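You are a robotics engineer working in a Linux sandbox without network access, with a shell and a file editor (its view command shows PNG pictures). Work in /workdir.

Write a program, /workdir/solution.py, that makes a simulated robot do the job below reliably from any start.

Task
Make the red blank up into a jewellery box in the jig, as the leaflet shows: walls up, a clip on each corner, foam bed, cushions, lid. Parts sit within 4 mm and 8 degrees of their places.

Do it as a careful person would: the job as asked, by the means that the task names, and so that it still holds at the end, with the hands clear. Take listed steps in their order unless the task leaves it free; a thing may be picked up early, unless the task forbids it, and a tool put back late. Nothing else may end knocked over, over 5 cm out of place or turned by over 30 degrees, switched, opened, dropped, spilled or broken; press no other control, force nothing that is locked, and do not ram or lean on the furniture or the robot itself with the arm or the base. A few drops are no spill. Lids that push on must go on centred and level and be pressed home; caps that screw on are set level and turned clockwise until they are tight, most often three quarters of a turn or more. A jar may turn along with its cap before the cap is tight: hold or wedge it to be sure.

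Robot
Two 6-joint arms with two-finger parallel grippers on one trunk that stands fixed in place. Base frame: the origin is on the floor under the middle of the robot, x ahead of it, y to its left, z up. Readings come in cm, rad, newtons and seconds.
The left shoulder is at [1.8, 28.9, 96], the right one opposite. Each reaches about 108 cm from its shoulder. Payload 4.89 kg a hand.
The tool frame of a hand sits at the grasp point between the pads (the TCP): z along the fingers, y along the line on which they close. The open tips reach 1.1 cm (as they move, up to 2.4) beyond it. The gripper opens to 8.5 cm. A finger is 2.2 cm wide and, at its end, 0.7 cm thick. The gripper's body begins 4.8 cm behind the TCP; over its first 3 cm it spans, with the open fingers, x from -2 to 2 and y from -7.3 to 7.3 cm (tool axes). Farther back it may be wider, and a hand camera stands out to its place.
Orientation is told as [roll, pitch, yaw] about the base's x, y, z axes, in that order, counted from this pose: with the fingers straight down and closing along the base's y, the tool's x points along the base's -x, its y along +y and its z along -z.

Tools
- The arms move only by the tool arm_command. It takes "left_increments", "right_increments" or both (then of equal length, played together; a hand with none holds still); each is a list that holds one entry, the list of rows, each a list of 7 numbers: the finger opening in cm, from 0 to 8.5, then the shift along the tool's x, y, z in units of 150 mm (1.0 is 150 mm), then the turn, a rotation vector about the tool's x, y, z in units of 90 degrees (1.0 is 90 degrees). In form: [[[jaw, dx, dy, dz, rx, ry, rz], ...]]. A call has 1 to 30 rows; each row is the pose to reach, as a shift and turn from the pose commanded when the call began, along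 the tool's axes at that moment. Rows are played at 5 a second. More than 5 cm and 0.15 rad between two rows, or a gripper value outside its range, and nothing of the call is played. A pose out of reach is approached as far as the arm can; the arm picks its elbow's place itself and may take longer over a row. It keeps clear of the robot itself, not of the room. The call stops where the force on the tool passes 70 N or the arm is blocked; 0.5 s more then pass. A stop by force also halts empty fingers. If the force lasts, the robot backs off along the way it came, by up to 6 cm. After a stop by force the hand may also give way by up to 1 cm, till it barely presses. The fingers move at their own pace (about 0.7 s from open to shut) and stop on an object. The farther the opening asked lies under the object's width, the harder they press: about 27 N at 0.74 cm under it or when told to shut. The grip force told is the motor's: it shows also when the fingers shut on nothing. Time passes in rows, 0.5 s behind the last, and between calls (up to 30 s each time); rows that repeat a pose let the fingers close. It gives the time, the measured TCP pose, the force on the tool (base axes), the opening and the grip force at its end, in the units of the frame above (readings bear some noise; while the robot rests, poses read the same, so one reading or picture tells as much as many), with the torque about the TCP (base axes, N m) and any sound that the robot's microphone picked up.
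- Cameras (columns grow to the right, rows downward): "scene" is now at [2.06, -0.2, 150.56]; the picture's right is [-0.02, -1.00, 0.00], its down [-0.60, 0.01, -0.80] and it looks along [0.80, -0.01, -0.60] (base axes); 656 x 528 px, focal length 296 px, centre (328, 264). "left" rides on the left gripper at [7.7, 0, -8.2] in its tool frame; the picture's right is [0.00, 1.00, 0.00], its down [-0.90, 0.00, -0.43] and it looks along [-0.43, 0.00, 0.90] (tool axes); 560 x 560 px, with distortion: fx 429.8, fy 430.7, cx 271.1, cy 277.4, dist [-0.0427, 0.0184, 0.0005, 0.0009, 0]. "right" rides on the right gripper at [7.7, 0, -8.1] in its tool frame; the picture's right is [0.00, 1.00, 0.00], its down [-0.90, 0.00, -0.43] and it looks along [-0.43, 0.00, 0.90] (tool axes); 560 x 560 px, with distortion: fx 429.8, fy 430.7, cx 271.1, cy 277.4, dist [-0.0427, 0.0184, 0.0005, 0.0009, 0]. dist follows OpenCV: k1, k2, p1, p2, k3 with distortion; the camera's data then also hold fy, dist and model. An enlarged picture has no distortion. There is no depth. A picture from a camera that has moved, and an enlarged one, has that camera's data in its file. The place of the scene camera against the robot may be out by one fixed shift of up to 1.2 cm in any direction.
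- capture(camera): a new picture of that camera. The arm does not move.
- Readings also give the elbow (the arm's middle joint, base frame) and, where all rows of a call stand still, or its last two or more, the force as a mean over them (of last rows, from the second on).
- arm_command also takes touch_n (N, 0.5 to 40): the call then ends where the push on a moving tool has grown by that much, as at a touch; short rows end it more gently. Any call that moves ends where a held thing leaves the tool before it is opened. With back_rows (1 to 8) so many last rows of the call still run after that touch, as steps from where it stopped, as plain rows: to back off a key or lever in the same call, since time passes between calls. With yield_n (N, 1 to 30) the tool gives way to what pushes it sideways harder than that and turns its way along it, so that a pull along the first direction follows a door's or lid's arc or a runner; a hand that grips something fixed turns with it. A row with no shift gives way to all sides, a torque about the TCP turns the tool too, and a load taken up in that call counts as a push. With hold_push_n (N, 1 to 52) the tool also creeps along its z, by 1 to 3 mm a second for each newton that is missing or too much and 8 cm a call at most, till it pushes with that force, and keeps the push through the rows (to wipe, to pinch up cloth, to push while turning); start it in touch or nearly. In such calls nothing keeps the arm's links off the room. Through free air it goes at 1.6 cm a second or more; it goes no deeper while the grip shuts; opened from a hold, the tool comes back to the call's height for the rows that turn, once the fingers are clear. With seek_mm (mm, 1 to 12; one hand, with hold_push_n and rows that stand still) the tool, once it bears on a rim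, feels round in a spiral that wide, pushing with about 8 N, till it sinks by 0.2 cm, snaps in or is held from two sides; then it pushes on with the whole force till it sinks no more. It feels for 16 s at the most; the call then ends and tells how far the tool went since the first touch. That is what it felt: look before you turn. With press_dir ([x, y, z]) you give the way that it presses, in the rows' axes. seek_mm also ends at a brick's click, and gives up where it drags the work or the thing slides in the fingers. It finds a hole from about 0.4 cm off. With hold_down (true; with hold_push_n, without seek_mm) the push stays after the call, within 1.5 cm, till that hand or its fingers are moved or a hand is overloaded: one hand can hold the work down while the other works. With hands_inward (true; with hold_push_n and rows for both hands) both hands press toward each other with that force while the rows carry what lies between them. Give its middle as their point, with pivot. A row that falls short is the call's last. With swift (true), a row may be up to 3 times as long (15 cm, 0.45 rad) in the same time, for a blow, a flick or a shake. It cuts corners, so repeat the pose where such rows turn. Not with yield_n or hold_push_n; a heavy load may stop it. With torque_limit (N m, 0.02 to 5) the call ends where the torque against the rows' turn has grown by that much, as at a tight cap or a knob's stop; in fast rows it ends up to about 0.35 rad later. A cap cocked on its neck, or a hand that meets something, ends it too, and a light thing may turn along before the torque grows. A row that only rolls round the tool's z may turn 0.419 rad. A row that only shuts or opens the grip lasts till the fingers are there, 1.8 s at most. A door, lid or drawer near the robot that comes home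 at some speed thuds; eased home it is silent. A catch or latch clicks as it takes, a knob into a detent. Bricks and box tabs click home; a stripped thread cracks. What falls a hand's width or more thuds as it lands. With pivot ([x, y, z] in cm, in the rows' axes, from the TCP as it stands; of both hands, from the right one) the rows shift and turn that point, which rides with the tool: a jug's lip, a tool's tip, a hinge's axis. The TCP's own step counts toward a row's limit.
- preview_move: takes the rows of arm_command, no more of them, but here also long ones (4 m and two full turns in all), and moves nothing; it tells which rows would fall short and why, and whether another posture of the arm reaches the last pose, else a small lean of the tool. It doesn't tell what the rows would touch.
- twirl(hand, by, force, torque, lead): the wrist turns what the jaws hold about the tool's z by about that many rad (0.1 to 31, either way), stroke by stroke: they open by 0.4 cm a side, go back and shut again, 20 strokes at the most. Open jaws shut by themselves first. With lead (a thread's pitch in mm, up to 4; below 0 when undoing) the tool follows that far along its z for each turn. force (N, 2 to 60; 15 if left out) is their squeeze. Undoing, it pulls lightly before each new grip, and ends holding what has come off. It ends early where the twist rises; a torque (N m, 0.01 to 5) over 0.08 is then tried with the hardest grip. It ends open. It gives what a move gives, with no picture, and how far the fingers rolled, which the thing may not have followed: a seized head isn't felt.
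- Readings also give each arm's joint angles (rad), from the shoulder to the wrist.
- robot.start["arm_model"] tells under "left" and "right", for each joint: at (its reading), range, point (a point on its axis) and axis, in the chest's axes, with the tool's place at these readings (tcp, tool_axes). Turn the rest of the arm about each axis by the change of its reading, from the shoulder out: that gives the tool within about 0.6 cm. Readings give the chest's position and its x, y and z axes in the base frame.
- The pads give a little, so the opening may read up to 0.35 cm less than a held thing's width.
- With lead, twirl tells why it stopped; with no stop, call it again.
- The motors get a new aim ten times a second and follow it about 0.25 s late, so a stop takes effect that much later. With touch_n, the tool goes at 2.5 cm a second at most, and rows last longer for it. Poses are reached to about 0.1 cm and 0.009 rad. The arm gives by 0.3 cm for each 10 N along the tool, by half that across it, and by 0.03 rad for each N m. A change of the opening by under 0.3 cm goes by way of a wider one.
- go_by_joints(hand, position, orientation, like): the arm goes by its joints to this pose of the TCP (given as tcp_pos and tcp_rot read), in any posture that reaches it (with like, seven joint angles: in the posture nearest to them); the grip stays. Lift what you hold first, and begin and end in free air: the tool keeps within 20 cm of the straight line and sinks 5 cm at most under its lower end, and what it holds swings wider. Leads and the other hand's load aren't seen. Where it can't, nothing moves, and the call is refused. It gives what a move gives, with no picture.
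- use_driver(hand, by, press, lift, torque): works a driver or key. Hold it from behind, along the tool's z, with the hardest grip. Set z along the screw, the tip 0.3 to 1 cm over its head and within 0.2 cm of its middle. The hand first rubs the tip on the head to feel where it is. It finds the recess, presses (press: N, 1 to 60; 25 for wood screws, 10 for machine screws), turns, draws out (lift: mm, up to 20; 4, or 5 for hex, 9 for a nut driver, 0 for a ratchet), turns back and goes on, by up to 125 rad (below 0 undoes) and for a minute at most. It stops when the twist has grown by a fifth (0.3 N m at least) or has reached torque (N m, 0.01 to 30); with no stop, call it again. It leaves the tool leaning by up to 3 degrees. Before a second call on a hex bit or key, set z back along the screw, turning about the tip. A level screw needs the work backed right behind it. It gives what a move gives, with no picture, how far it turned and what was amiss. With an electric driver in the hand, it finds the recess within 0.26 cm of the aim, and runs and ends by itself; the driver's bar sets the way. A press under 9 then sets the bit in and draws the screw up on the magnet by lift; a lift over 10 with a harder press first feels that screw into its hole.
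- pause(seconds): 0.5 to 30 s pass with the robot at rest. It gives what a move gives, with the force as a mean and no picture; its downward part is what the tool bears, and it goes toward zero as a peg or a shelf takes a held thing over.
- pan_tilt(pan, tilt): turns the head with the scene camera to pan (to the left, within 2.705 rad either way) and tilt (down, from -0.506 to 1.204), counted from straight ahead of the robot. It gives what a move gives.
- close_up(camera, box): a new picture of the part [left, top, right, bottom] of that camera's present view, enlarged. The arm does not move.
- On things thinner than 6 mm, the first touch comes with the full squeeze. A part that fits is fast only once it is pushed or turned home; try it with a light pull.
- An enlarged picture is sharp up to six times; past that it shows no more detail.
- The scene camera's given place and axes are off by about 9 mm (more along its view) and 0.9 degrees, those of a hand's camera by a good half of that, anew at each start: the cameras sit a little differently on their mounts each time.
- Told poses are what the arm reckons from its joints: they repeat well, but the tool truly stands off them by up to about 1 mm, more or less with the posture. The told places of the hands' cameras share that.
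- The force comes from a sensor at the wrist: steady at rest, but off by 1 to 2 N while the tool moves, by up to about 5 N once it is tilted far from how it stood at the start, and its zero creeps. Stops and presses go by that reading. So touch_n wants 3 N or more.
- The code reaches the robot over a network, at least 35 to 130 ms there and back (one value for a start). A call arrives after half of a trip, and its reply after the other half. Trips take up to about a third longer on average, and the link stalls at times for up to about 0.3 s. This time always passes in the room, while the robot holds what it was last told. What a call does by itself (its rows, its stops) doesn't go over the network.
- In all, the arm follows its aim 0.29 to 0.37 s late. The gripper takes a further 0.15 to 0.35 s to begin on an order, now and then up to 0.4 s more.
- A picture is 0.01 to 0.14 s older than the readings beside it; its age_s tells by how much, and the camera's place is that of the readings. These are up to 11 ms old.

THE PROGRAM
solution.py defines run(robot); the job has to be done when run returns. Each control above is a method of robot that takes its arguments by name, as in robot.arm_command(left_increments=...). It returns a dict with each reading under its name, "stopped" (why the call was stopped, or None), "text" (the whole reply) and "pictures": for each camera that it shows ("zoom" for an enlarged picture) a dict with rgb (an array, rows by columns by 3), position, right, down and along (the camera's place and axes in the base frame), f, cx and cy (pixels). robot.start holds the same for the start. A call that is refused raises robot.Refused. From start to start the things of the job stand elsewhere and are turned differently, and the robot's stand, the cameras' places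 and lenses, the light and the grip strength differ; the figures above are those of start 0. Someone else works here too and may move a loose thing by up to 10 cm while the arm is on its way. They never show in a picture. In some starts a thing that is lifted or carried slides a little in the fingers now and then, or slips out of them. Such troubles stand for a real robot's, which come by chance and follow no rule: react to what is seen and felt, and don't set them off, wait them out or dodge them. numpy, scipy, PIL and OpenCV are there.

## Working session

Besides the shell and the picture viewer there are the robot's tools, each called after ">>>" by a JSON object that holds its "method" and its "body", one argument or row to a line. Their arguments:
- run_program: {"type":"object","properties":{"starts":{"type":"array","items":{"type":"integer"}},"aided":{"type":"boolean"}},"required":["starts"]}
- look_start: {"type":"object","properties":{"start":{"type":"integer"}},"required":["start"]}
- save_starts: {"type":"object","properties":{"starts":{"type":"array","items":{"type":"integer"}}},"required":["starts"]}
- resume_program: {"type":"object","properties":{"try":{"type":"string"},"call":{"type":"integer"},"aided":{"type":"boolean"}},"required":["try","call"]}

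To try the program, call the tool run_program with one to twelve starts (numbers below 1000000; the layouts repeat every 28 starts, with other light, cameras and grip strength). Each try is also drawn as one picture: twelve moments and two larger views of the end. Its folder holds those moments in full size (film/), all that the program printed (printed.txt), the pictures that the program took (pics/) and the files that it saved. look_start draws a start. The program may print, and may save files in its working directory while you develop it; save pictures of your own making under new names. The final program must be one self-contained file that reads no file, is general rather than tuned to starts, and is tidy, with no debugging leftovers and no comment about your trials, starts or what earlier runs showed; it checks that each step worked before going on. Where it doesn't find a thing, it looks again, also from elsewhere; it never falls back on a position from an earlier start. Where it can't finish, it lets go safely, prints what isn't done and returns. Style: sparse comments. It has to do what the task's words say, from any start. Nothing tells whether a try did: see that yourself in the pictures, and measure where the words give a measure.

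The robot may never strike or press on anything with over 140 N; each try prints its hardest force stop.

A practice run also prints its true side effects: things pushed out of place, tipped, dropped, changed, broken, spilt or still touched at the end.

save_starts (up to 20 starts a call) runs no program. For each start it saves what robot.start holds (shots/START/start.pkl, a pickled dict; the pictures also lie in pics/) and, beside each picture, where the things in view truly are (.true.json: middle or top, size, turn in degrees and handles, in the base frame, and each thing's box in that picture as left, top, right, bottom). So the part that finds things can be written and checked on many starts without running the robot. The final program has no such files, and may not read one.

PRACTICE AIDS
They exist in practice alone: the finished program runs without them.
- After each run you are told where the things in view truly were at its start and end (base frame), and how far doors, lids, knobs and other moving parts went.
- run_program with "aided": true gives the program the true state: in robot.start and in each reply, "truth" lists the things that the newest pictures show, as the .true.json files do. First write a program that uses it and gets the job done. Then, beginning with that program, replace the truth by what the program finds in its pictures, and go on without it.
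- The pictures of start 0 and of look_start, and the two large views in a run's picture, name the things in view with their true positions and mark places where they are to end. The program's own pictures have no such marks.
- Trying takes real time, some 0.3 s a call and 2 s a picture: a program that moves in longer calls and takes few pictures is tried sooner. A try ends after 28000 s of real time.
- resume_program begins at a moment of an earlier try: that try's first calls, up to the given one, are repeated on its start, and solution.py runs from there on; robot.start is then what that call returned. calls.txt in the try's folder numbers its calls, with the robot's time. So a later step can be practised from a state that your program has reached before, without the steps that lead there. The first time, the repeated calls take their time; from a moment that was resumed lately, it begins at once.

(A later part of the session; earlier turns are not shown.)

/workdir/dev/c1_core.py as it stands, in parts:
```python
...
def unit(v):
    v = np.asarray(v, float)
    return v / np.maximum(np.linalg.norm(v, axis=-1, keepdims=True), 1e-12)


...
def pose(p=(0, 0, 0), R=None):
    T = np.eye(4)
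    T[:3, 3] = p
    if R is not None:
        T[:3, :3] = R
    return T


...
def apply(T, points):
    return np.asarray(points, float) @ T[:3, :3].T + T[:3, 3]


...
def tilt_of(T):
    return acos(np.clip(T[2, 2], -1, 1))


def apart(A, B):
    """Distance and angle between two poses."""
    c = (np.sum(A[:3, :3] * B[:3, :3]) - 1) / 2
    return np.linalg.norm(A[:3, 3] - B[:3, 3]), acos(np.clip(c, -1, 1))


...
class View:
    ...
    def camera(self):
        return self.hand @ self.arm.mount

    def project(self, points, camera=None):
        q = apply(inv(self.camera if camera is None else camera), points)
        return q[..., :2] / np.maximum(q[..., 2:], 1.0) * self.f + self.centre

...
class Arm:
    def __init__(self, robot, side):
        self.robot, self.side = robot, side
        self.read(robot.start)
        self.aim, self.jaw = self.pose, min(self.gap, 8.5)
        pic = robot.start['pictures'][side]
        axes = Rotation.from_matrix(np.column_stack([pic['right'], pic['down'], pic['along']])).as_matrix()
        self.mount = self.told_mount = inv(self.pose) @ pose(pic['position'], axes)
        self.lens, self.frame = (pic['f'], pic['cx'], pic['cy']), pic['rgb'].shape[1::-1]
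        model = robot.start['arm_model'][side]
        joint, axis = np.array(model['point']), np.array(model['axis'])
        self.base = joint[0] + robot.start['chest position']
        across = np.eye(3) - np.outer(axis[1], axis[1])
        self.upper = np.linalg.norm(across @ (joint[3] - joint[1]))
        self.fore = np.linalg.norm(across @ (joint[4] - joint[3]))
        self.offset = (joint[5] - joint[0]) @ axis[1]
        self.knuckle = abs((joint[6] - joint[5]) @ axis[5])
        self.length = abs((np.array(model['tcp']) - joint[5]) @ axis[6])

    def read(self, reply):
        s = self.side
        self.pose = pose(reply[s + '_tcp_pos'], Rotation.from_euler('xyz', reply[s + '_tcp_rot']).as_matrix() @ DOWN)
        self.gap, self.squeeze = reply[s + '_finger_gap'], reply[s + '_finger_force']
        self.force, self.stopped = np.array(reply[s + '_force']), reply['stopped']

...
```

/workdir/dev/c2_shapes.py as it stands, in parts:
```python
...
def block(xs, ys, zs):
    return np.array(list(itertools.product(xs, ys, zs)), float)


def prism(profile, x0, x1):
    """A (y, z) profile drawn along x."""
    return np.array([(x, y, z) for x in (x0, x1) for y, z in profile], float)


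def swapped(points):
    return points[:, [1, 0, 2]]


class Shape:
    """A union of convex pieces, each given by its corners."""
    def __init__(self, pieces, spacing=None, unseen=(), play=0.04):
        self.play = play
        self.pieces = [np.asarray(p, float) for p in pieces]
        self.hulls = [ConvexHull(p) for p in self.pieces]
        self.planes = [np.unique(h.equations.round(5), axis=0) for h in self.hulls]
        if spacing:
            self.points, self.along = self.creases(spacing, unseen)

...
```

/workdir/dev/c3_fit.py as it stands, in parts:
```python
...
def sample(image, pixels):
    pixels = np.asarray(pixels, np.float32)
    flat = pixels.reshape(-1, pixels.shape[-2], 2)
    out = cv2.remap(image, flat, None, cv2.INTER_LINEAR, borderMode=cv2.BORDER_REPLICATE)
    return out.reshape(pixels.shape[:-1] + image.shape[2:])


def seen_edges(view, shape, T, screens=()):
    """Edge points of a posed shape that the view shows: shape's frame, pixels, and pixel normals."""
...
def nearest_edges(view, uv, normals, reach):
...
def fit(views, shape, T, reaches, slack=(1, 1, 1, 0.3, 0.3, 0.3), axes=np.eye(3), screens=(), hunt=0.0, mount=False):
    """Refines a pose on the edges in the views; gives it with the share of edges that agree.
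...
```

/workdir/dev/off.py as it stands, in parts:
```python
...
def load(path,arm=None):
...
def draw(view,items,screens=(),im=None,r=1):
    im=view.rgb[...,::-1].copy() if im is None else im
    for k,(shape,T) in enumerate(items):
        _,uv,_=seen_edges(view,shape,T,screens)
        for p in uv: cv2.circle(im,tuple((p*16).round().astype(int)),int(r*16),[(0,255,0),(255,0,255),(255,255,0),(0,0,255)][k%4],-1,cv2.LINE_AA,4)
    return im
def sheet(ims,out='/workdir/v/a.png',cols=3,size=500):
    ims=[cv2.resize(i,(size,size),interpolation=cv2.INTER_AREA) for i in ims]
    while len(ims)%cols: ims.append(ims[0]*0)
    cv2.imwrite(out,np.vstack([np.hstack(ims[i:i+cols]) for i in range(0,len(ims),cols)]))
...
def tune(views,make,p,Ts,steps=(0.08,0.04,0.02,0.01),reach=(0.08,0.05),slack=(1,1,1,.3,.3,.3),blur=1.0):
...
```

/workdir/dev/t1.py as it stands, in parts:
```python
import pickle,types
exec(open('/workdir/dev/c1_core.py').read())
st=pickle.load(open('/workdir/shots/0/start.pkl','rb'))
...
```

View /workdir/v/a.png

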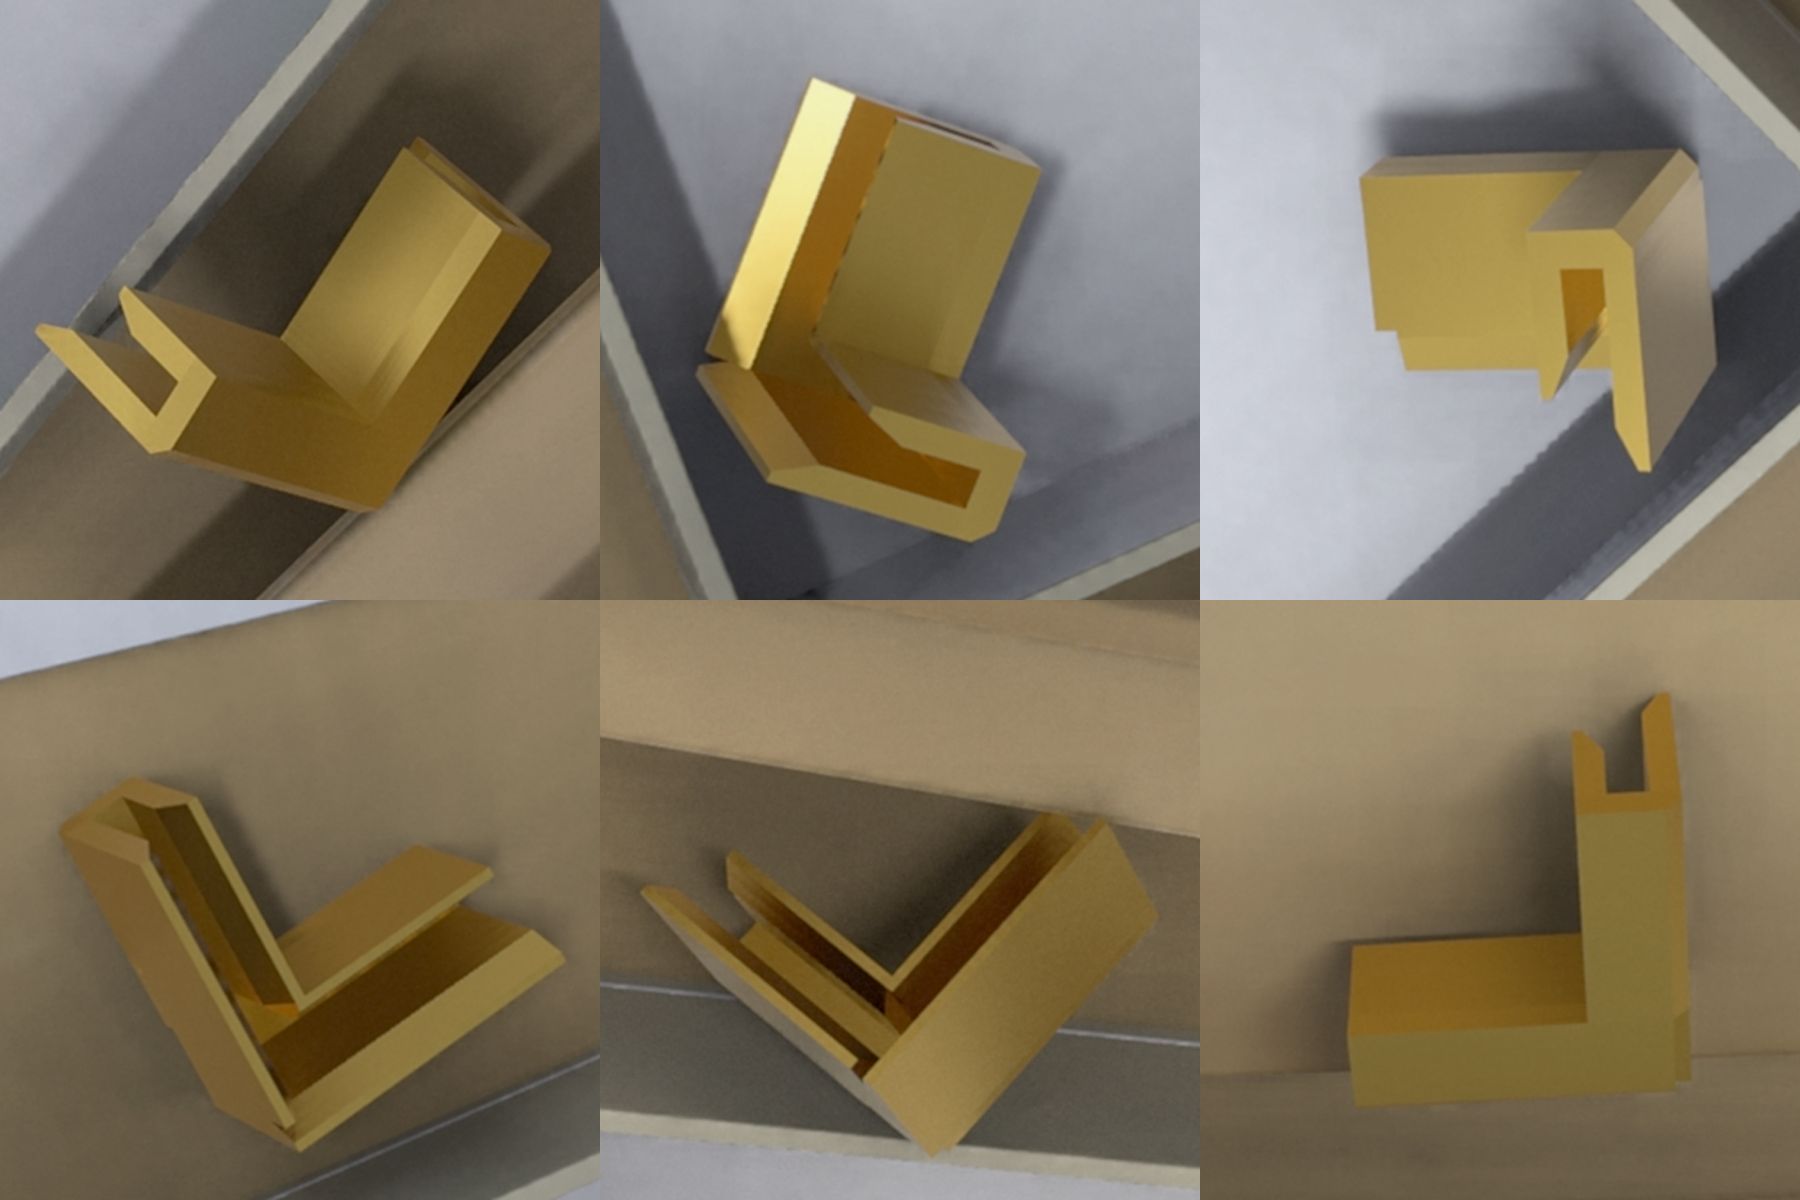

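```bash
cd /workdir/dev; cat >> c2_shapes.py <<'E'


def clip_shape(wall=0.18, slot=0.24, roof=0.2, inner=1.2, lead=0.25, lead2=0.2, tip=0.06, bevel=0.1, long=2.4, high=1.6, iwall=0.18):
    """An L-shaped channel, open below, with its outer corner toward -x, -y."""
    a, b, c = wall, wall + slot, wall + slot + iwall
    outer = prism([(0, -high), (0, -roof), (a, -roof), (a, lead - high), (tip, -high)], 0, long)
    top = prism([(0, -roof), (0, -bevel), (bevel, 0), (c, 0), (c, -roof)], bevel, long)
    lip = prism([(b, -roof), (c, -roof), (c, -inner), (c - tip, -inner), (b, lead2 - inner)], b, long)
    return Shape([p + (-long / 2, -long / 2, high / 2) for q in (outer, top, lip) for p in (q, swapped(q))], 0.12, play=0.02)
E
cat > c4_find.py <<'E'


# ---------------------------------------------------------------- finding things

def hues(view, blur=1.2):
    """Brightness and the shares of green and blue against red, with the camera's cast taken out."""
    key = 'hues', blur
    if key not in view.cache:
        r, g, b = cv2.split(cv2.GaussianBlur(view.rgb.astype(np.float32), (0, 0), blur) * view.arm.balance + 2)
        view.cache[key] = r, g / r, b / r
    return view.cache[key]


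def gold(view):
    r, g, b = hues(view)
    return (g > 0.5) & (r > 25) & ((b < 0.33) | (r > 225) & (b < 0.75 * g - 0.1))


def rotation_grid(n):
    """Evenly spread rotations, on a spiral over the unit quaternions."""
    s = np.arange(n) + 0.5
    r, q, a, b = np.sqrt(s / n), np.sqrt(1 - s / n), 2 * pi * s / sqrt(2), 2 * pi * s / 1.533751168755
    return Rotation.from_quat(np.column_stack([r * np.sin(a), r * np.cos(a), q * np.sin(b), q * np.cos(b)])).as_matrix()


def tangent_planes(view, mask, n=24):
    """Planes through the camera that touch the mask from all sides."""
    pixels = cv2.convexHull(cv2.findNonZero(mask.astype(np.uint8)))[:, 0].astype(float)
    ways = np.column_stack([np.cos(np.arange(n) * 2 * pi / n), np.sin(np.arange(n) * 2 * pi / n)])
    touch = pixels[(pixels @ ways.T).argmax(0)]
    keep = np.all((touch > 2) & (touch < view.size - 3), axis=1)
    normals = unit(np.column_stack([ways, -((touch - view.centre) * ways).sum(1) / view.f]))[keep] @ view.camera[:3, :3].T
    return np.column_stack([normals, normals @ view.camera[:3, 3]])


def wedge_in(planes, corners, rotations, give):
    """For each rotation, the place where the corners best touch the planes, and what misfit is left."""
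    N = planes[:, :3]
    wanted = planes[:, 3] - (N @ (rotations @ corners.T)).max(2)
    w = np.ones_like(wanted)
    for _ in range(4):
        H = (w @ (N[:, :, None] * N[:, None]).reshape(-1, 9)).reshape(-1, 3, 3) + 1e-9 * np.eye(3)
        places = np.linalg.solve(H, ((w * wanted) @ N)[..., None])[..., 0]
        miss = ((places @ N.T - wanted) / give) ** 2
        w = 1 / (1 + miss)
    return places, np.log1p(miss).mean(1)


def guesses(planes, corners, rotations, give, count):
    """The poses that fit the planes best and differ from each other."""
    cost = wedge_in(planes, corners, rotations, give)[1]
    jolts = Rotation.from_rotvec(block(*[np.linspace(-1, 1, 5)] * 3))
    found = []
    while len(found) < count and cost.min() < 1e3:
        R = rotations[cost.argmin()]
        cost[(rotations * R).sum((1, 2)) > 1 + 2 * cos(0.4)] = 1e3
        for size in (0.16, 0.06):
            near = (jolts ** size).as_matrix() @ R
            places, misfit = wedge_in(planes, corners, near, give)
            R = near[misfit.argmin()]
        found.append((misfit.min(), pose(places[misfit.argmin()], R)))
    return found


def silhouette(view, shape, T):
    mask = np.zeros(view.rgb.shape[:2], np.uint8)
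    for corners in shape.pieces:
        cv2.fillConvexPoly(mask, cv2.convexHull(view.project(apply(T, corners)).round().astype(np.int32)), 1)
    return mask > 0


def evidence(views, shape, T, screens=()):
    """Length of the edges that the views bear out, less a part of what they don't."""
    total = 0.0
    for view in views:
        points, uv, normals = seen_edges(view, shape, T, screens)
        if len(points):
            scale = view.f / np.linalg.norm(T[:3, 3] - view.camera[:3, 3])
            offset, weight = nearest_edges(view, uv, normals, max(int(2 * shape.play * scale), 3))
            total += (weight * np.exp(-(offset / max(1.5 * shape.play * scale, 1.5)) ** 2) - 0.3).sum()
    return total * shape.spacing / len(views)


def blob_near(view, mask, point, radius):
    """The part of a mask that belongs to the thing at a point."""
    scale = view.f / np.linalg.norm(point - view.camera[:3, 3])
    k = max(int(0.06 * scale), 1) * 2 + 1
    mask = cv2.morphologyEx(mask.astype(np.uint8), cv2.MORPH_OPEN, np.ones((k, k), np.uint8))
    n, labels, stats, middles = cv2.connectedComponentsWithStats(cv2.dilate(mask, np.ones((k, k), np.uint8)))
    worth = stats[1:, 4] * np.exp(-(np.linalg.norm(middles[1:] - view.project(point), axis=1) / (radius * scale)) ** 2)
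    if n < 2 or worth.max() < 0.02 * (radius * scale) ** 2:
        return None
    return (labels == worth.argmax() + 1) & (mask > 0)
E
python - <<'E'
import re
s=open('/workdir/dev/c2_shapes.py').read()
s=s.replace("        self.play = play\n","        self.spacing, self.play = spacing, play\n")
open('/workdir/dev/c2_shapes.py','w').write(s)
s=open('/workdir/dev/c1_core.py').read()
s=s.replace("        self.lens, self.frame =","        self.balance = np.ones(3, np.float32)\n        self.lens, self.frame =")
open('/workdir/dev/c1_core.py','w').write(s)
E
cat >> off.py <<'E'
def wb(run):
    d=load(glob.glob(run+'/*_cal.pkl')[0]); cs=[]
    for v in d['views']:
        uv=v.project(apply(d['jig'],block(np.linspace(-3,3,9),np.linspace(-4,4,9),(0,))))
        cs.append(np.median(sample(v.rgb,uv),axis=0))
    c=np.mean([c/c.mean() for c in cs],axis=0)
    return (1/c).astype(np.float32)
E
cat > t8.py <<'E'
exec(open('off.py').read())
CL=clip_shape(); G=rotation_grid(3000)
corners=np.vstack(CL.pieces); corners=corners[ConvexHull(corners).vertices]
ims=[];out={}
for run in sorted(glob.glob('../runs/010_start*')):
  bal=wb(run); print(run,bal)
  for f in sorted(glob.glob(run+'/*_clip.pkl')):
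    d=load(f); vs=d['views']; vs[0].arm.balance=bal; p=np.array(d['thing']['centre'])
    t0=time.time()
    ms=[blob_near(v,gold(v),p,1.7) for v in vs]
    pl=np.vstack([tangent_planes(v,m) for v,m in zip(vs,ms) if m is not None])
    gs=guesses(pl,corners,G,0.08,10); t1=time.time()
    res=[]
    for c,T in gs:
        T2,a=fit(vs,CL,T,[0.2,0.12,0.08,0.05],slack=(.3,.3,.3,.2,.2,.2))
        res.append((evidence(vs,CL,T2),a,c,T2))
    res.sort(key=lambda r:-r[0]); e,a,c,T=res[0]
    o=[r for r in res if apart(r[3],T)[1]>0.3]
    print(f[-22:],'%.1f %.1f'%(t1-t0,time.time()-t1),'e %.1f a %.2f c %.2f (%.2f) next %.1f'%(e,a,c,min(g[0] for g in gs),o[0][0]),T[:3,3]-p,'tilt %.0f'%np.degrees(tilt_of(T)),d['thing']['tilt'])
    out[f]=T
pickle.dump(out,open('clipT.pkl','wb'))
E
python t8.py
```

```text
../runs/010_start0 [0.943 0.976 1.093]
0_start0/0035_clip.pkl 0.1 0.5 e -0.3 a 0.25 c 1.68 (1.49) next -3.0 [ 0.109  0.128 -0.288] tilt 13 0
0_start0/0041_clip.pkl 0.1 0.5 e 7.2 a 0.44 c 0.80 (0.78) next 3.5 [ 0.071  0.062 -0.125] tilt 178 180
0_start0/0047_clip.pkl 0.1 0.5 e 5.1 a 0.44 c 0.77 (0.77) next -2.9 [ 0.041  0.046 -0.114] tilt 2 0
0_start0/0065_clip.pkl 0.1 0.5 e 4.7 a 0.44 c 0.66 (0.66) next -1.3 [ 0.002  0.026 -0.033] tilt 2 0
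../runs/010_start1 [1.021 0.978 1.003]
0_start1/0041_clip.pkl 0.1 0.5 e 1.0 a 0.31 c 2.19 (2.11) next -2.7 [-0.015  0.079 -0.232] tilt 18 0
0_start1/0053_clip.pkl 0.1 0.5 e -2.7 a 0.19 c 1.92 (1.92) next -2.7 [ 0.156  0.03  -0.498] tilt 67 0
0_start1/0059_clip.pkl 0.1 0.6 e 3.6 a 0.37 c 0.51 (0.51) next 0.3 [-0.02 -0.03  0.09] tilt 90 90
0_start1/0065_clip.pkl 0.1 0.6 e 5.4 a 0.39 c 0.62 (0.62) next 0.1 [-0.029  0.153  0.071] tilt 91 90
../runs/010_start12 [1.012 0.979 1.009]
_start12/0035_clip.pkl 0.1 0.6 e 0.4 a 0.30 c 1.66 (1.54) next -1.5 [-0.002 -0.164 -0.379] tilt 17 0
_start12/0041_clip.pkl 0.1 0.6 e 1.5 a 0.31 c 1.21 (1.19) next 0.6 [-0.069 -0.083 -0.09 ] tilt 9 180
_start12/0053_clip.pkl 0.1 0.6 e 3.0 a 0.39 c 1.13 (1.13) next -0.1 [ 0.014 -0.105 -0.067] tilt 10 0
_start12/0071_clip.pkl 0.1 0.5 e 4.9 a 0.45 c 0.68 (0.68) next 0.2 [-0.116 -0.092 -0.103] tilt 2 0
../runs/010_start16 [0.993 0.997 1.01 ]
_start16/0041_clip.pkl 0.1 0.4 e 3.6 a 0.38 c 2.22 (2.16) next -1.1 [-0.048  0.028 -0.021] tilt 0 0
_start16/0053_clip.pkl 0.1 0.4 e 4.5 a 0.40 c 0.78 (0.74) next 3.2 [ 0.071  0.001 -0.095] tilt 90 90
_start16/0059_clip.pkl 0.1 0.4 e 3.3 a 0.39 c 2.01 (1.96) next 2.3 [ 0.05  -0.045 -0.009] tilt 3 0
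_start16/0071_clip.pkl 0.1 0.4 e -0.2 a 0.27 c 1.41 (1.41) next -0.5 [ 0.111  0.068 -0.7  ] tilt 119 0
../runs/010_start19 [0.993 0.975 1.034]
_start19/0035_clip.pkl 0.1 0.4 e 5.7 a 0.46 c 1.14 (1.10) next 3.3 [-0.027  0.031 -0.094] tilt 89 90
_start19/0041_clip.pkl 0.1 0.5 e 3.6 a 0.39 c 1.10 (1.10) next -0.6 [-0.1   -0.007 -0.077] tilt 7 0
_start19/0047_clip.pkl 0.1 0.5 e 0.8 a 0.32 c 1.64 (1.57) next -0.4 [-0.073  0.262 -0.587] tilt 111 121
_start19/0059_clip.pkl 0.1 0.5 e -1.0 a 0.25 c 2.02 (1.87) next -1.0 [ 0.251 -0.053 -0.49 ] tilt 167 0
../runs/010_start21 [0.945 1.015 1.046]
_start21/0035_clip.pkl 0.1 0.5 e 1.6 a 0.32 c 2.12 (2.05) next -2.6 [ 0.115  0.001 -0.117] tilt 5 0
_start21/0047_clip.pkl 0.1 0.4 e 4.5 a 0.42 c 0.58 (0.18) next 4.5 [-0.023 -0.014 -0.187] tilt 140 41
_start21/0053_clip.pkl 0.1 0.4 e -0.6 a 0.24 c 1.33 (1.30) next -2.0 [ 0.149  0.    -0.319] tilt 22 0
_start21/0065_clip.pkl 0.1 0.4 e 0.9 a 0.28 c 1.40 (1.26) next -0.2 [-0.022 -0.014 -0.062] tilt 6 0
../runs/010_start27 [1.02  1.007 0.974]
_start27/0041_clip.pkl 0.1 0.4 e -1.9 a 0.20 c 3.07 (2.96) next -3.3 [ 0.087  0.104 -0.322] tilt 73 0
_start27/0047_clip.pkl 0.1 0.4 e 1.3 a 0.31 c 2.48 (2.45) next -3.0 [ 0.108 -0.009 -0.08 ] tilt 6 0
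_start27/0053_clip.pkl 0.1 0.4 e 0.6 a 0.31 c 2.66 (2.63) next -1.4 [-0.006  0.202 -0.207] tilt 86 90
_start27/0059_clip.pkl 0.1 0.4 e -1.9 a 0.21 c 2.48 (2.48) next -2.5 [-0.018  0.088 -0.376] tilt 51 0
../runs/010_start4 [1.026 0.979 0.996]
0_start4/0035_clip.pkl 0.1 0.4 e 6.6 a 0.43 c 1.11 (1.01) next 2.4 [ 0.053  0.084 -0.004] tilt 177 180
0_start4/0041_clip.pkl 0.1 0.4 e 2.5 a 0.34 c 1.85 (1.85) next -1.4 [-0.016 -0.003  0.178] tilt 90 90
0_start4/0059_clip.pkl 0.1 0.4 e 4.0 a 0.42 c 0.96 (0.96) next 0.7 [ 0.076 -0.082 -0.045] tilt 5 0
0_start4/0065_clip.pkl 0.1 0.4 e 4.5 a 0.45 c 1.36 (1.36) next -0.1 [-0.045  0.037 -0.036] tilt 2 0
../runs/010_start5 [0.937 0.991 1.082]
0_start5/0035_clip.pkl 0.1 0.4 e 4.1 a 0.42 c 0.66 (0.66) next 0.4 [ 0.029 -0.14  -0.128] tilt 4 0
0_start5/0041_clip.pkl 0.1 0.4 e 4.5 a 0.43 c 1.01 (1.01) next 0.2 [ 0.004 -0.025 -0.116] tilt 5 0
0_start5/0047_clip.pkl 0.1 0.4 e 3.5 a 0.40 c 0.64 (0.60) next 0.1 [ 0.073 -0.174 -0.02 ] tilt 33 28
0_start5/0053_clip.pkl 0.1 0.4 e 3.9 a 0.43 c 1.00 (0.93) next -0.8 [ 0.007 -0.109 -0.082] tilt 6 0
../runs/010_start8 [1.027 0.988 0.986]
0_start8/0035_clip.pkl 0.1 0.4 e 3.1 a 0.34 c 1.18 (1.10) next -1.1 [ 0.03  -0.048 -0.059] tilt 53 53
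0_start8/0041_clip.pkl 0.1 0.4 e 2.4 a 0.33 c 0.96 (0.88) next -0.0 [-0.044 -0.107 -0.015] tilt 6 0
0_start8/0047_clip.pkl 0.1 0.4 e 3.7 a 0.38 c 2.12 (2.09) next 2.2 [ 0.038 -0.074 -0.062] tilt 90 90
0_start8/0065_clip.pkl 0.1 0.4 e 4.5 a 0.42 c 1.13 (1.13) next 0.4 [-0.02  -0.09   0.023] tilt 1 0
```

```bash
cd /workdir/dev; cat > t9.py <<'E'
exec(open('off.py').read())
CL=clip_shape(); Ts=pickle.load(open('clipT.pkl','rb')); ims=[]
for key in sys.argv[1:]:
    f=[k for k in Ts if k.endswith('start'+key+'_clip.pkl')][0]
    d=load(f); vs=d['views']; vs[0].arm.balance=wb(os.path.dirname(f)); p=np.array(d['thing']['centre'])
    for v in vs:
        im=draw(v,[(CL,Ts[f])],r=1.5); m=blob_near(v,gold(v),p,1.7)
        if m is not None: cv2.drawContours(im,cv2.findContours(m.astype(np.uint8),cv2.RETR_LIST,cv2.CHAIN_APPROX_NONE)[0],-1,(255,0,255),1)
        ims.append(im[70:-70,70:-70])
sheet(ims,cols=6,size=320)
E
python t9.py 0/0035 1/0053 12/0041 16/0071 27/0041 27/0053 8/0047 4/0065
```

```text
(no output)
```

View /workdir/v/a.png

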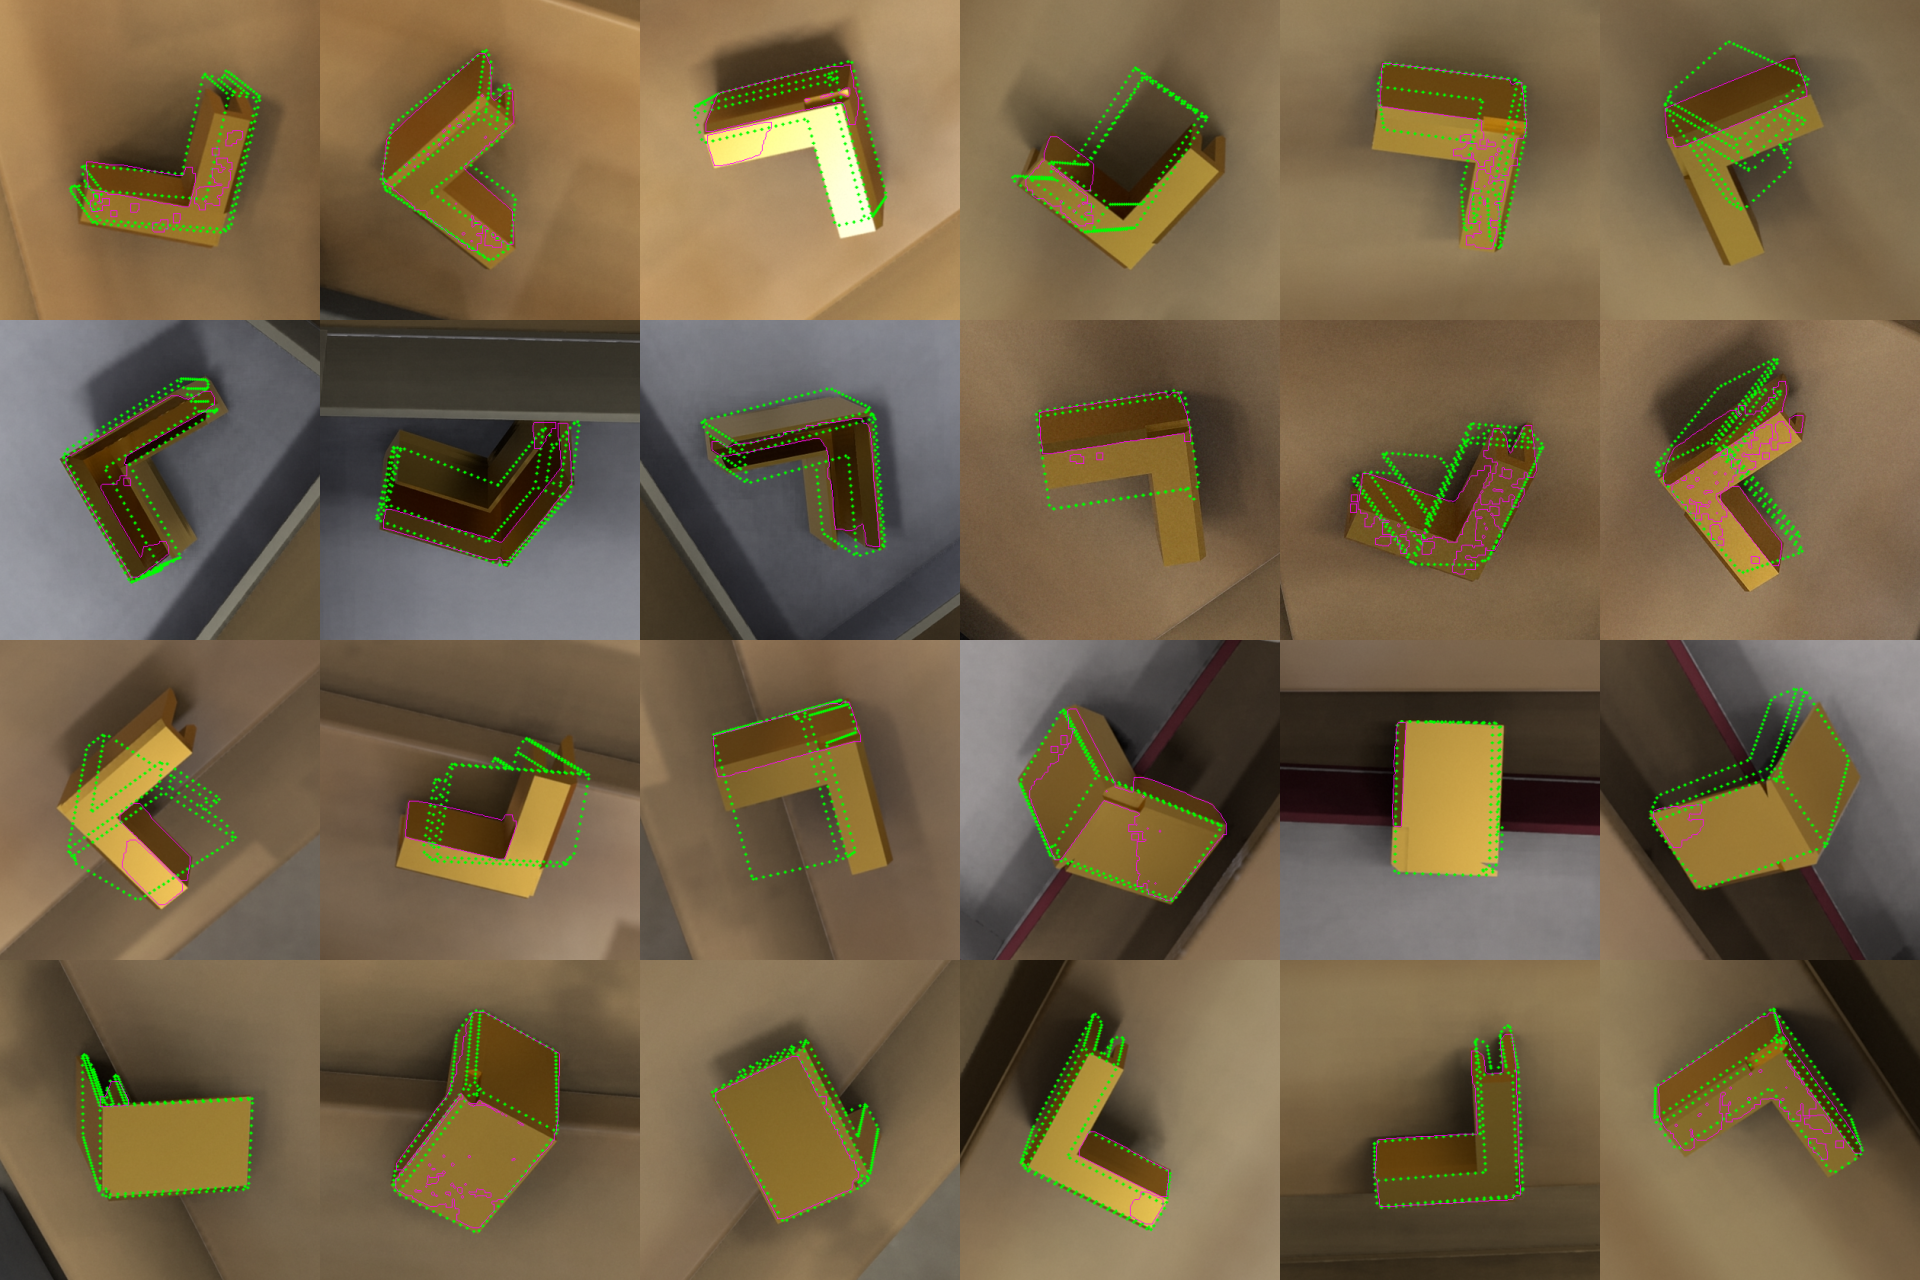

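```bash
cd /workdir/dev; cat > t10.py <<'E'
exec(open('off.py').read())
ims=[]
for run in sorted(glob.glob('../runs/010_start*')):
  bal=wb(run); H=np.zeros((200,200))
  for f in sorted(glob.glob(run+'/*_clip.pkl')):
    d=load(f); vs=d['views']; vs[0].arm.balance=bal
    for v in vs:
        r,g,b=hues(v,1.5)
        H+=np.histogram2d(g.ravel(),b.ravel(),200,[[0.3,1.3],[0,1]])[0]
  im=cv2.applyColorMap((np.log1p(H)/np.log1p(H.max())*255).astype(np.uint8),cv2.COLORMAP_JET)
  im=cv2.resize(im,(400,400))
  for k in range(1,10): cv2.line(im,(40*k,0),(40*k,400),(255,255,255),1) if k in(3,4,5) else None; cv2.line(im,(0,40*k),(10,40*k),(255,255,255),1)
  cv2.putText(im,run[-8:],(250,20),0,0.6,(255,255,255),1); ims.append(im)
sheet(ims,cols=4,size=400)
E
python t10.py
```

```text
(no output)
```

View /workdir/v/a.png

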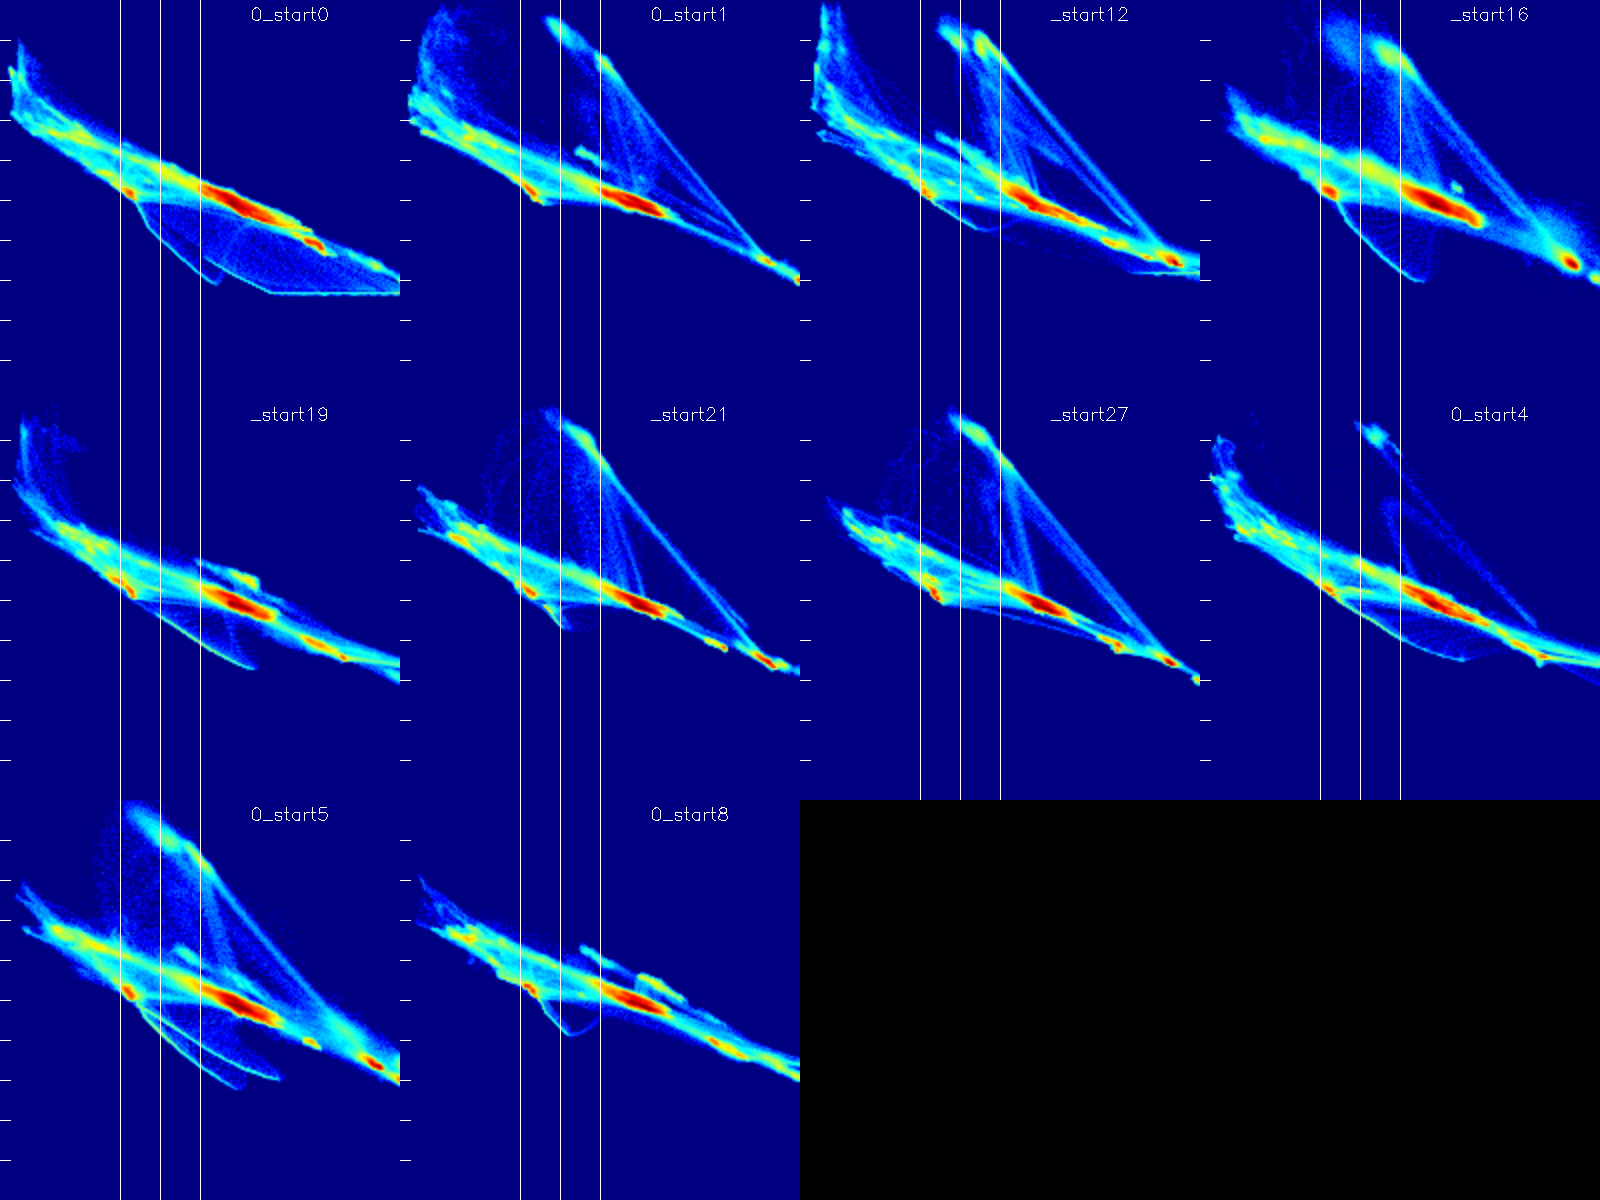

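```bash
cd /workdir/dev; python - <<'E'
s=open('c4_find.py').read()
s=s.replace("return (g > 0.5) & (r > 25) & ((b < 0.33) | (r > 225) & (b < 0.75 * g - 0.1))","return (g > 0.3 + 0.8 * np.minimum(b, 0.45)) & (r > 18) & (b < 0.39 + 1.4 * np.clip(g - 0.78, 0, 0.25))")
open('c4_find.py','w').write(s)
E
python t8.py | awk '{print}' | cut -c1-130; cat > t11.py <<'E'
exec(open('off.py').read())
Ts=pickle.load(open('clipT.pkl','rb')); views=[];P=[]
for f,T in Ts.items():
    d=load(f)
    if abs(np.degrees(tilt_of(T))-d['thing']['tilt'])<4 and (d['thing']['tilt']>0 or len(views)%4==0):
        views+=d['views']; P+=[T]*3
print(len(views))
p=dict(wall=0.18, slot=0.24, roof=0.2, inner=1.2, lead=0.25, lead2=0.2, tip=0.06, bevel=0.1, long=2.4, high=1.6, iwall=0.18)
p,_=tune(views,clip_shape,p,P,steps=(0.04,0.02,0.02,0.01),reach=(0.08,0.05),slack=(.3,.3,.3,.1,.1,.1))
E
time python t11.py
```

```text
../runs/010_start0 [0.943 0.976 1.093]
0_start0/0035_clip.pkl 0.1 0.4 e 5.5 a 0.48 c 0.37 (0.37) next 2.6 [ 0.033  0.088 -0.069] tilt 1 0
0_start0/0041_clip.pkl 0.1 0.4 e 8.4 a 0.42 c 0.37 (0.37) next 3.6 [ 0.071  0.043 -0.067] tilt 179 180
0_start0/0047_clip.pkl 0.1 0.4 e 5.2 a 0.43 c 0.27 (0.27) next 0.0 [ 0.039  0.047 -0.112] tilt 1 0
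0_start0/0065_clip.pkl 0.1 0.4 e 5.0 a 0.45 c 0.23 (0.23) next 0.2 [-0.015  0.019 -0.005] tilt 1 0
../runs/010_start1 [1.021 0.978 1.003]
0_start1/0041_clip.pkl 0.1 0.4 e 4.6 a 0.41 c 0.28 (0.28) next 0.6 [-0.122  0.01  -0.112] tilt 1 0
0_start1/0053_clip.pkl 0.1 0.4 e 4.3 a 0.44 c 0.30 (0.30) next 0.1 [-0.037 -0.008 -0.014] tilt 0 0
0_start1/0059_clip.pkl 0.1 0.4 e 4.5 a 0.39 c 0.21 (0.21) next 1.5 [-0.022  0.011 -0.035] tilt 90 90
0_start1/0065_clip.pkl 0.1 0.4 e 5.7 a 0.41 c 0.49 (0.27) next 1.1 [-0.028  0.135  0.099] tilt 91 90
../runs/010_start12 [1.012 0.979 1.009]
_start12/0035_clip.pkl 0.1 0.4 e 4.9 a 0.45 c 0.92 (0.92) next 0.6 [-0.059 -0.087 -0.141] tilt 1 0
_start12/0041_clip.pkl 0.1 0.4 e 4.8 a 0.43 c 1.03 (0.89) next 4.2 [-0.104 -0.104 -0.078] tilt 1 180
_start12/0053_clip.pkl 0.1 0.4 e 3.0 a 0.39 c 1.02 (0.97) next 0.7 [-0.004 -0.073 -0.171] tilt 3 0
_start12/0071_clip.pkl 0.1 0.4 e 5.0 a 0.45 c 0.28 (0.28) next 0.2 [-0.116 -0.092 -0.101] tilt 2 0
../runs/010_start16 [0.993 0.997 1.01 ]
_start16/0041_clip.pkl 0.1 0.4 e 3.7 a 0.41 c 0.28 (0.28) next 1.5 [-0.023 -0.007  0.052] tilt 2 0
_start16/0053_clip.pkl 0.1 0.4 e 5.1 a 0.46 c 0.58 (0.58) next 3.6 [ 0.048 -0.035 -0.022] tilt 90 90
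_start16/0059_clip.pkl 0.1 0.4 e 4.5 a 0.44 c 0.41 (0.22) next 2.6 [ 0.03  -0.046 -0.013] tilt 6 0
_start16/0071_clip.pkl 0.1 0.4 e 5.4 a 0.45 c 0.28 (0.28) next 2.1 [-0.066 -0.047  0.104] tilt 1 0
../runs/010_start19 [0.993 0.975 1.034]
_start19/0035_clip.pkl 0.1 0.3 e 5.8 a 0.46 c 0.27 (0.23) next 3.7 [-0.031  0.029 -0.091] tilt 89 90
_start19/0041_clip.pkl 0.1 0.4 e 5.3 a 0.46 c 0.22 (0.22) next 1.8 [-0.054 -0.025 -0.029] tilt 1 0
_start19/0047_clip.pkl 0.1 0.3 e 7.1 a 0.47 c 0.98 (0.91) next 0.2 [-0.002  0.039 -0.09 ] tilt 120 121
_start19/0059_clip.pkl 0.1 0.4 e 4.9 a 0.44 c 0.24 (0.24) next 1.3 [ 0.007 -0.027  0.001] tilt 1 0
../runs/010_start21 [0.945 1.015 1.046]
_start21/0035_clip.pkl 0.1 0.4 e 2.3 a 0.35 c 0.33 (0.33) next 0.1 [ 0.15  -0.024  0.005] tilt 3 0
_start21/0047_clip.pkl 0.1 0.4 e 4.5 a 0.41 c 0.43 (0.11) next 4.4 [-0.025 -0.014 -0.188] tilt 140 41
_start21/0053_clip.pkl 0.1 0.4 e 4.7 a 0.42 c 0.27 (0.27) next -0.1 [ 0.013 -0.074 -0.043] tilt 1 0
_start21/0065_clip.pkl 0.1 0.4 e 3.8 a 0.41 c 0.30 (0.30) next 0.4 [-0.041 -0.026 -0.019] tilt 1 0
../runs/010_start27 [1.02  1.007 0.974]
_start27/0041_clip.pkl 0.1 0.4 e 2.8 a 0.40 c 0.38 (0.35) next -0.4 [-0.071  0.029 -0.053] tilt 5 0
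_start27/0047_clip.pkl 0.1 0.4 e 3.5 a 0.40 c 0.50 (0.31) next 1.1 [ 0.088 -0.021 -0.045] tilt 6 0
_start27/0053_clip.pkl 0.1 0.4 e 3.4 a 0.45 c 0.23 (0.23) next 1.9 [-0.025  0.038 -0.032] tilt 89 90
_start27/0059_clip.pkl 0.1 0.4 e 3.9 a 0.39 c 0.36 (0.35) next -0.8 [ 0.058  0.01  -0.08 ] tilt 4 0
../runs/010_start4 [1.026 0.979 0.996]
0_start4/0035_clip.pkl 0.1 0.4 e 10.6 a 0.56 c 0.89 (0.72) next 0.7 [ 0.077  0.093 -0.021] tilt 178 180
0_start4/0041_clip.pkl 0.1 0.3 e 4.3 a 0.39 c 1.11 (1.10) next -1.8 [-0.039 -0.011  0.009] tilt 89 90
0_start4/0059_clip.pkl 0.1 0.4 e 4.4 a 0.42 c 0.27 (0.27) next 1.8 [ 0.071 -0.077  0.06 ] tilt 1 0
0_start4/0065_clip.pkl 0.1 0.4 e 5.3 a 0.49 c 0.24 (0.24) next 1.0 [-0.038  0.029  0.012] tilt 1 0
../runs/010_start5 [0.937 0.991 1.082]
0_start5/0035_clip.pkl 0.1 0.4 e 5.3 a 0.46 c 0.34 (0.34) next 0.2 [ 0.013 -0.165 -0.084] tilt 1 0
0_start5/0041_clip.pkl 0.1 0.4 e 4.6 a 0.43 c 0.29 (0.26) next 1.3 [ 0.003 -0.025 -0.117] tilt 5 0
0_start5/0047_clip.pkl 0.1 0.4 e 5.2 a 0.48 c 0.23 (0.23) next 1.8 [ 0.065 -0.112 -0.005] tilt 28 28
0_start5/0053_clip.pkl 0.1 0.4 e 4.0 a 0.43 c 0.36 (0.28) next 2.2 [ 0.005 -0.109 -0.076] tilt 6 0
../runs/010_start8 [1.027 0.988 0.986]
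0_start8/0035_clip.pkl 0.1 0.5 e 5.2 a 0.48 c 0.52 (0.52) next 0.2 [ 0.036 -0.04  -0.008] tilt 54 53
0_start8/0041_clip.pkl 0.1 0.4 e 3.8 a 0.41 c 0.25 (0.25) next -0.9 [-0.02  -0.123 -0.005] tilt 1 0
0_start8/0047_clip.pkl 0.1 0.4 e 3.8 a 0.38 c 0.15 (0.15) next 2.5 [ 0.029 -0.076 -0.048] tilt 90 90
0_start8/0065_clip.pkl 0.1 0.4 e 4.5 a 0.42 c 0.20 (0.20) next 1.8 [-0.014 -0.095  0.012] tilt 1 0
51
0.04 0.4458582 {'wall': 0.26, 'slot': 0.24, 'roof': 0.2, 'inner': 1.12, 'lead': 0.29, 'lead2': 0.2, 'tip': 0.06, 'bevel': 0.1, 'long': 2.4, 'high': 1.6, 'iwall': 0.22}
0.02 0.49185055 {'wall': 0.26, 'slot': 0.24, 'roof': 0.26, 'inner': 1.12, 'lead': 0.29, 'lead2': 0.22, 'tip': 0.08, 'bevel': 0.1, 'long': 2.4, 'high': 1.6, 'iwall': 0.22}
0.02 0.5118977 {'wall': 0.26, 'slot': 0.24, 'roof': 0.26, 'inner': 1.12, 'lead': 0.29, 'lead2': 0.24, 'tip': 0.08, 'bevel': 0.1, 'long': 2.4, 'high': 1.6, 'iwall': 0.22}
0.01 0.51842344 {'wall': 0.26, 'slot': 0.24, 'roof': 0.26, 'inner': 1.12, 'lead': 0.3, 'lead2': 0.25, 'tip': 0.09, 'bevel': 0.11, 'long': 2.4, 'high': 1.61, 'iwall': 0.22}
real	0m11.158s
user	0m11.221s
sys	0m0.124s
```

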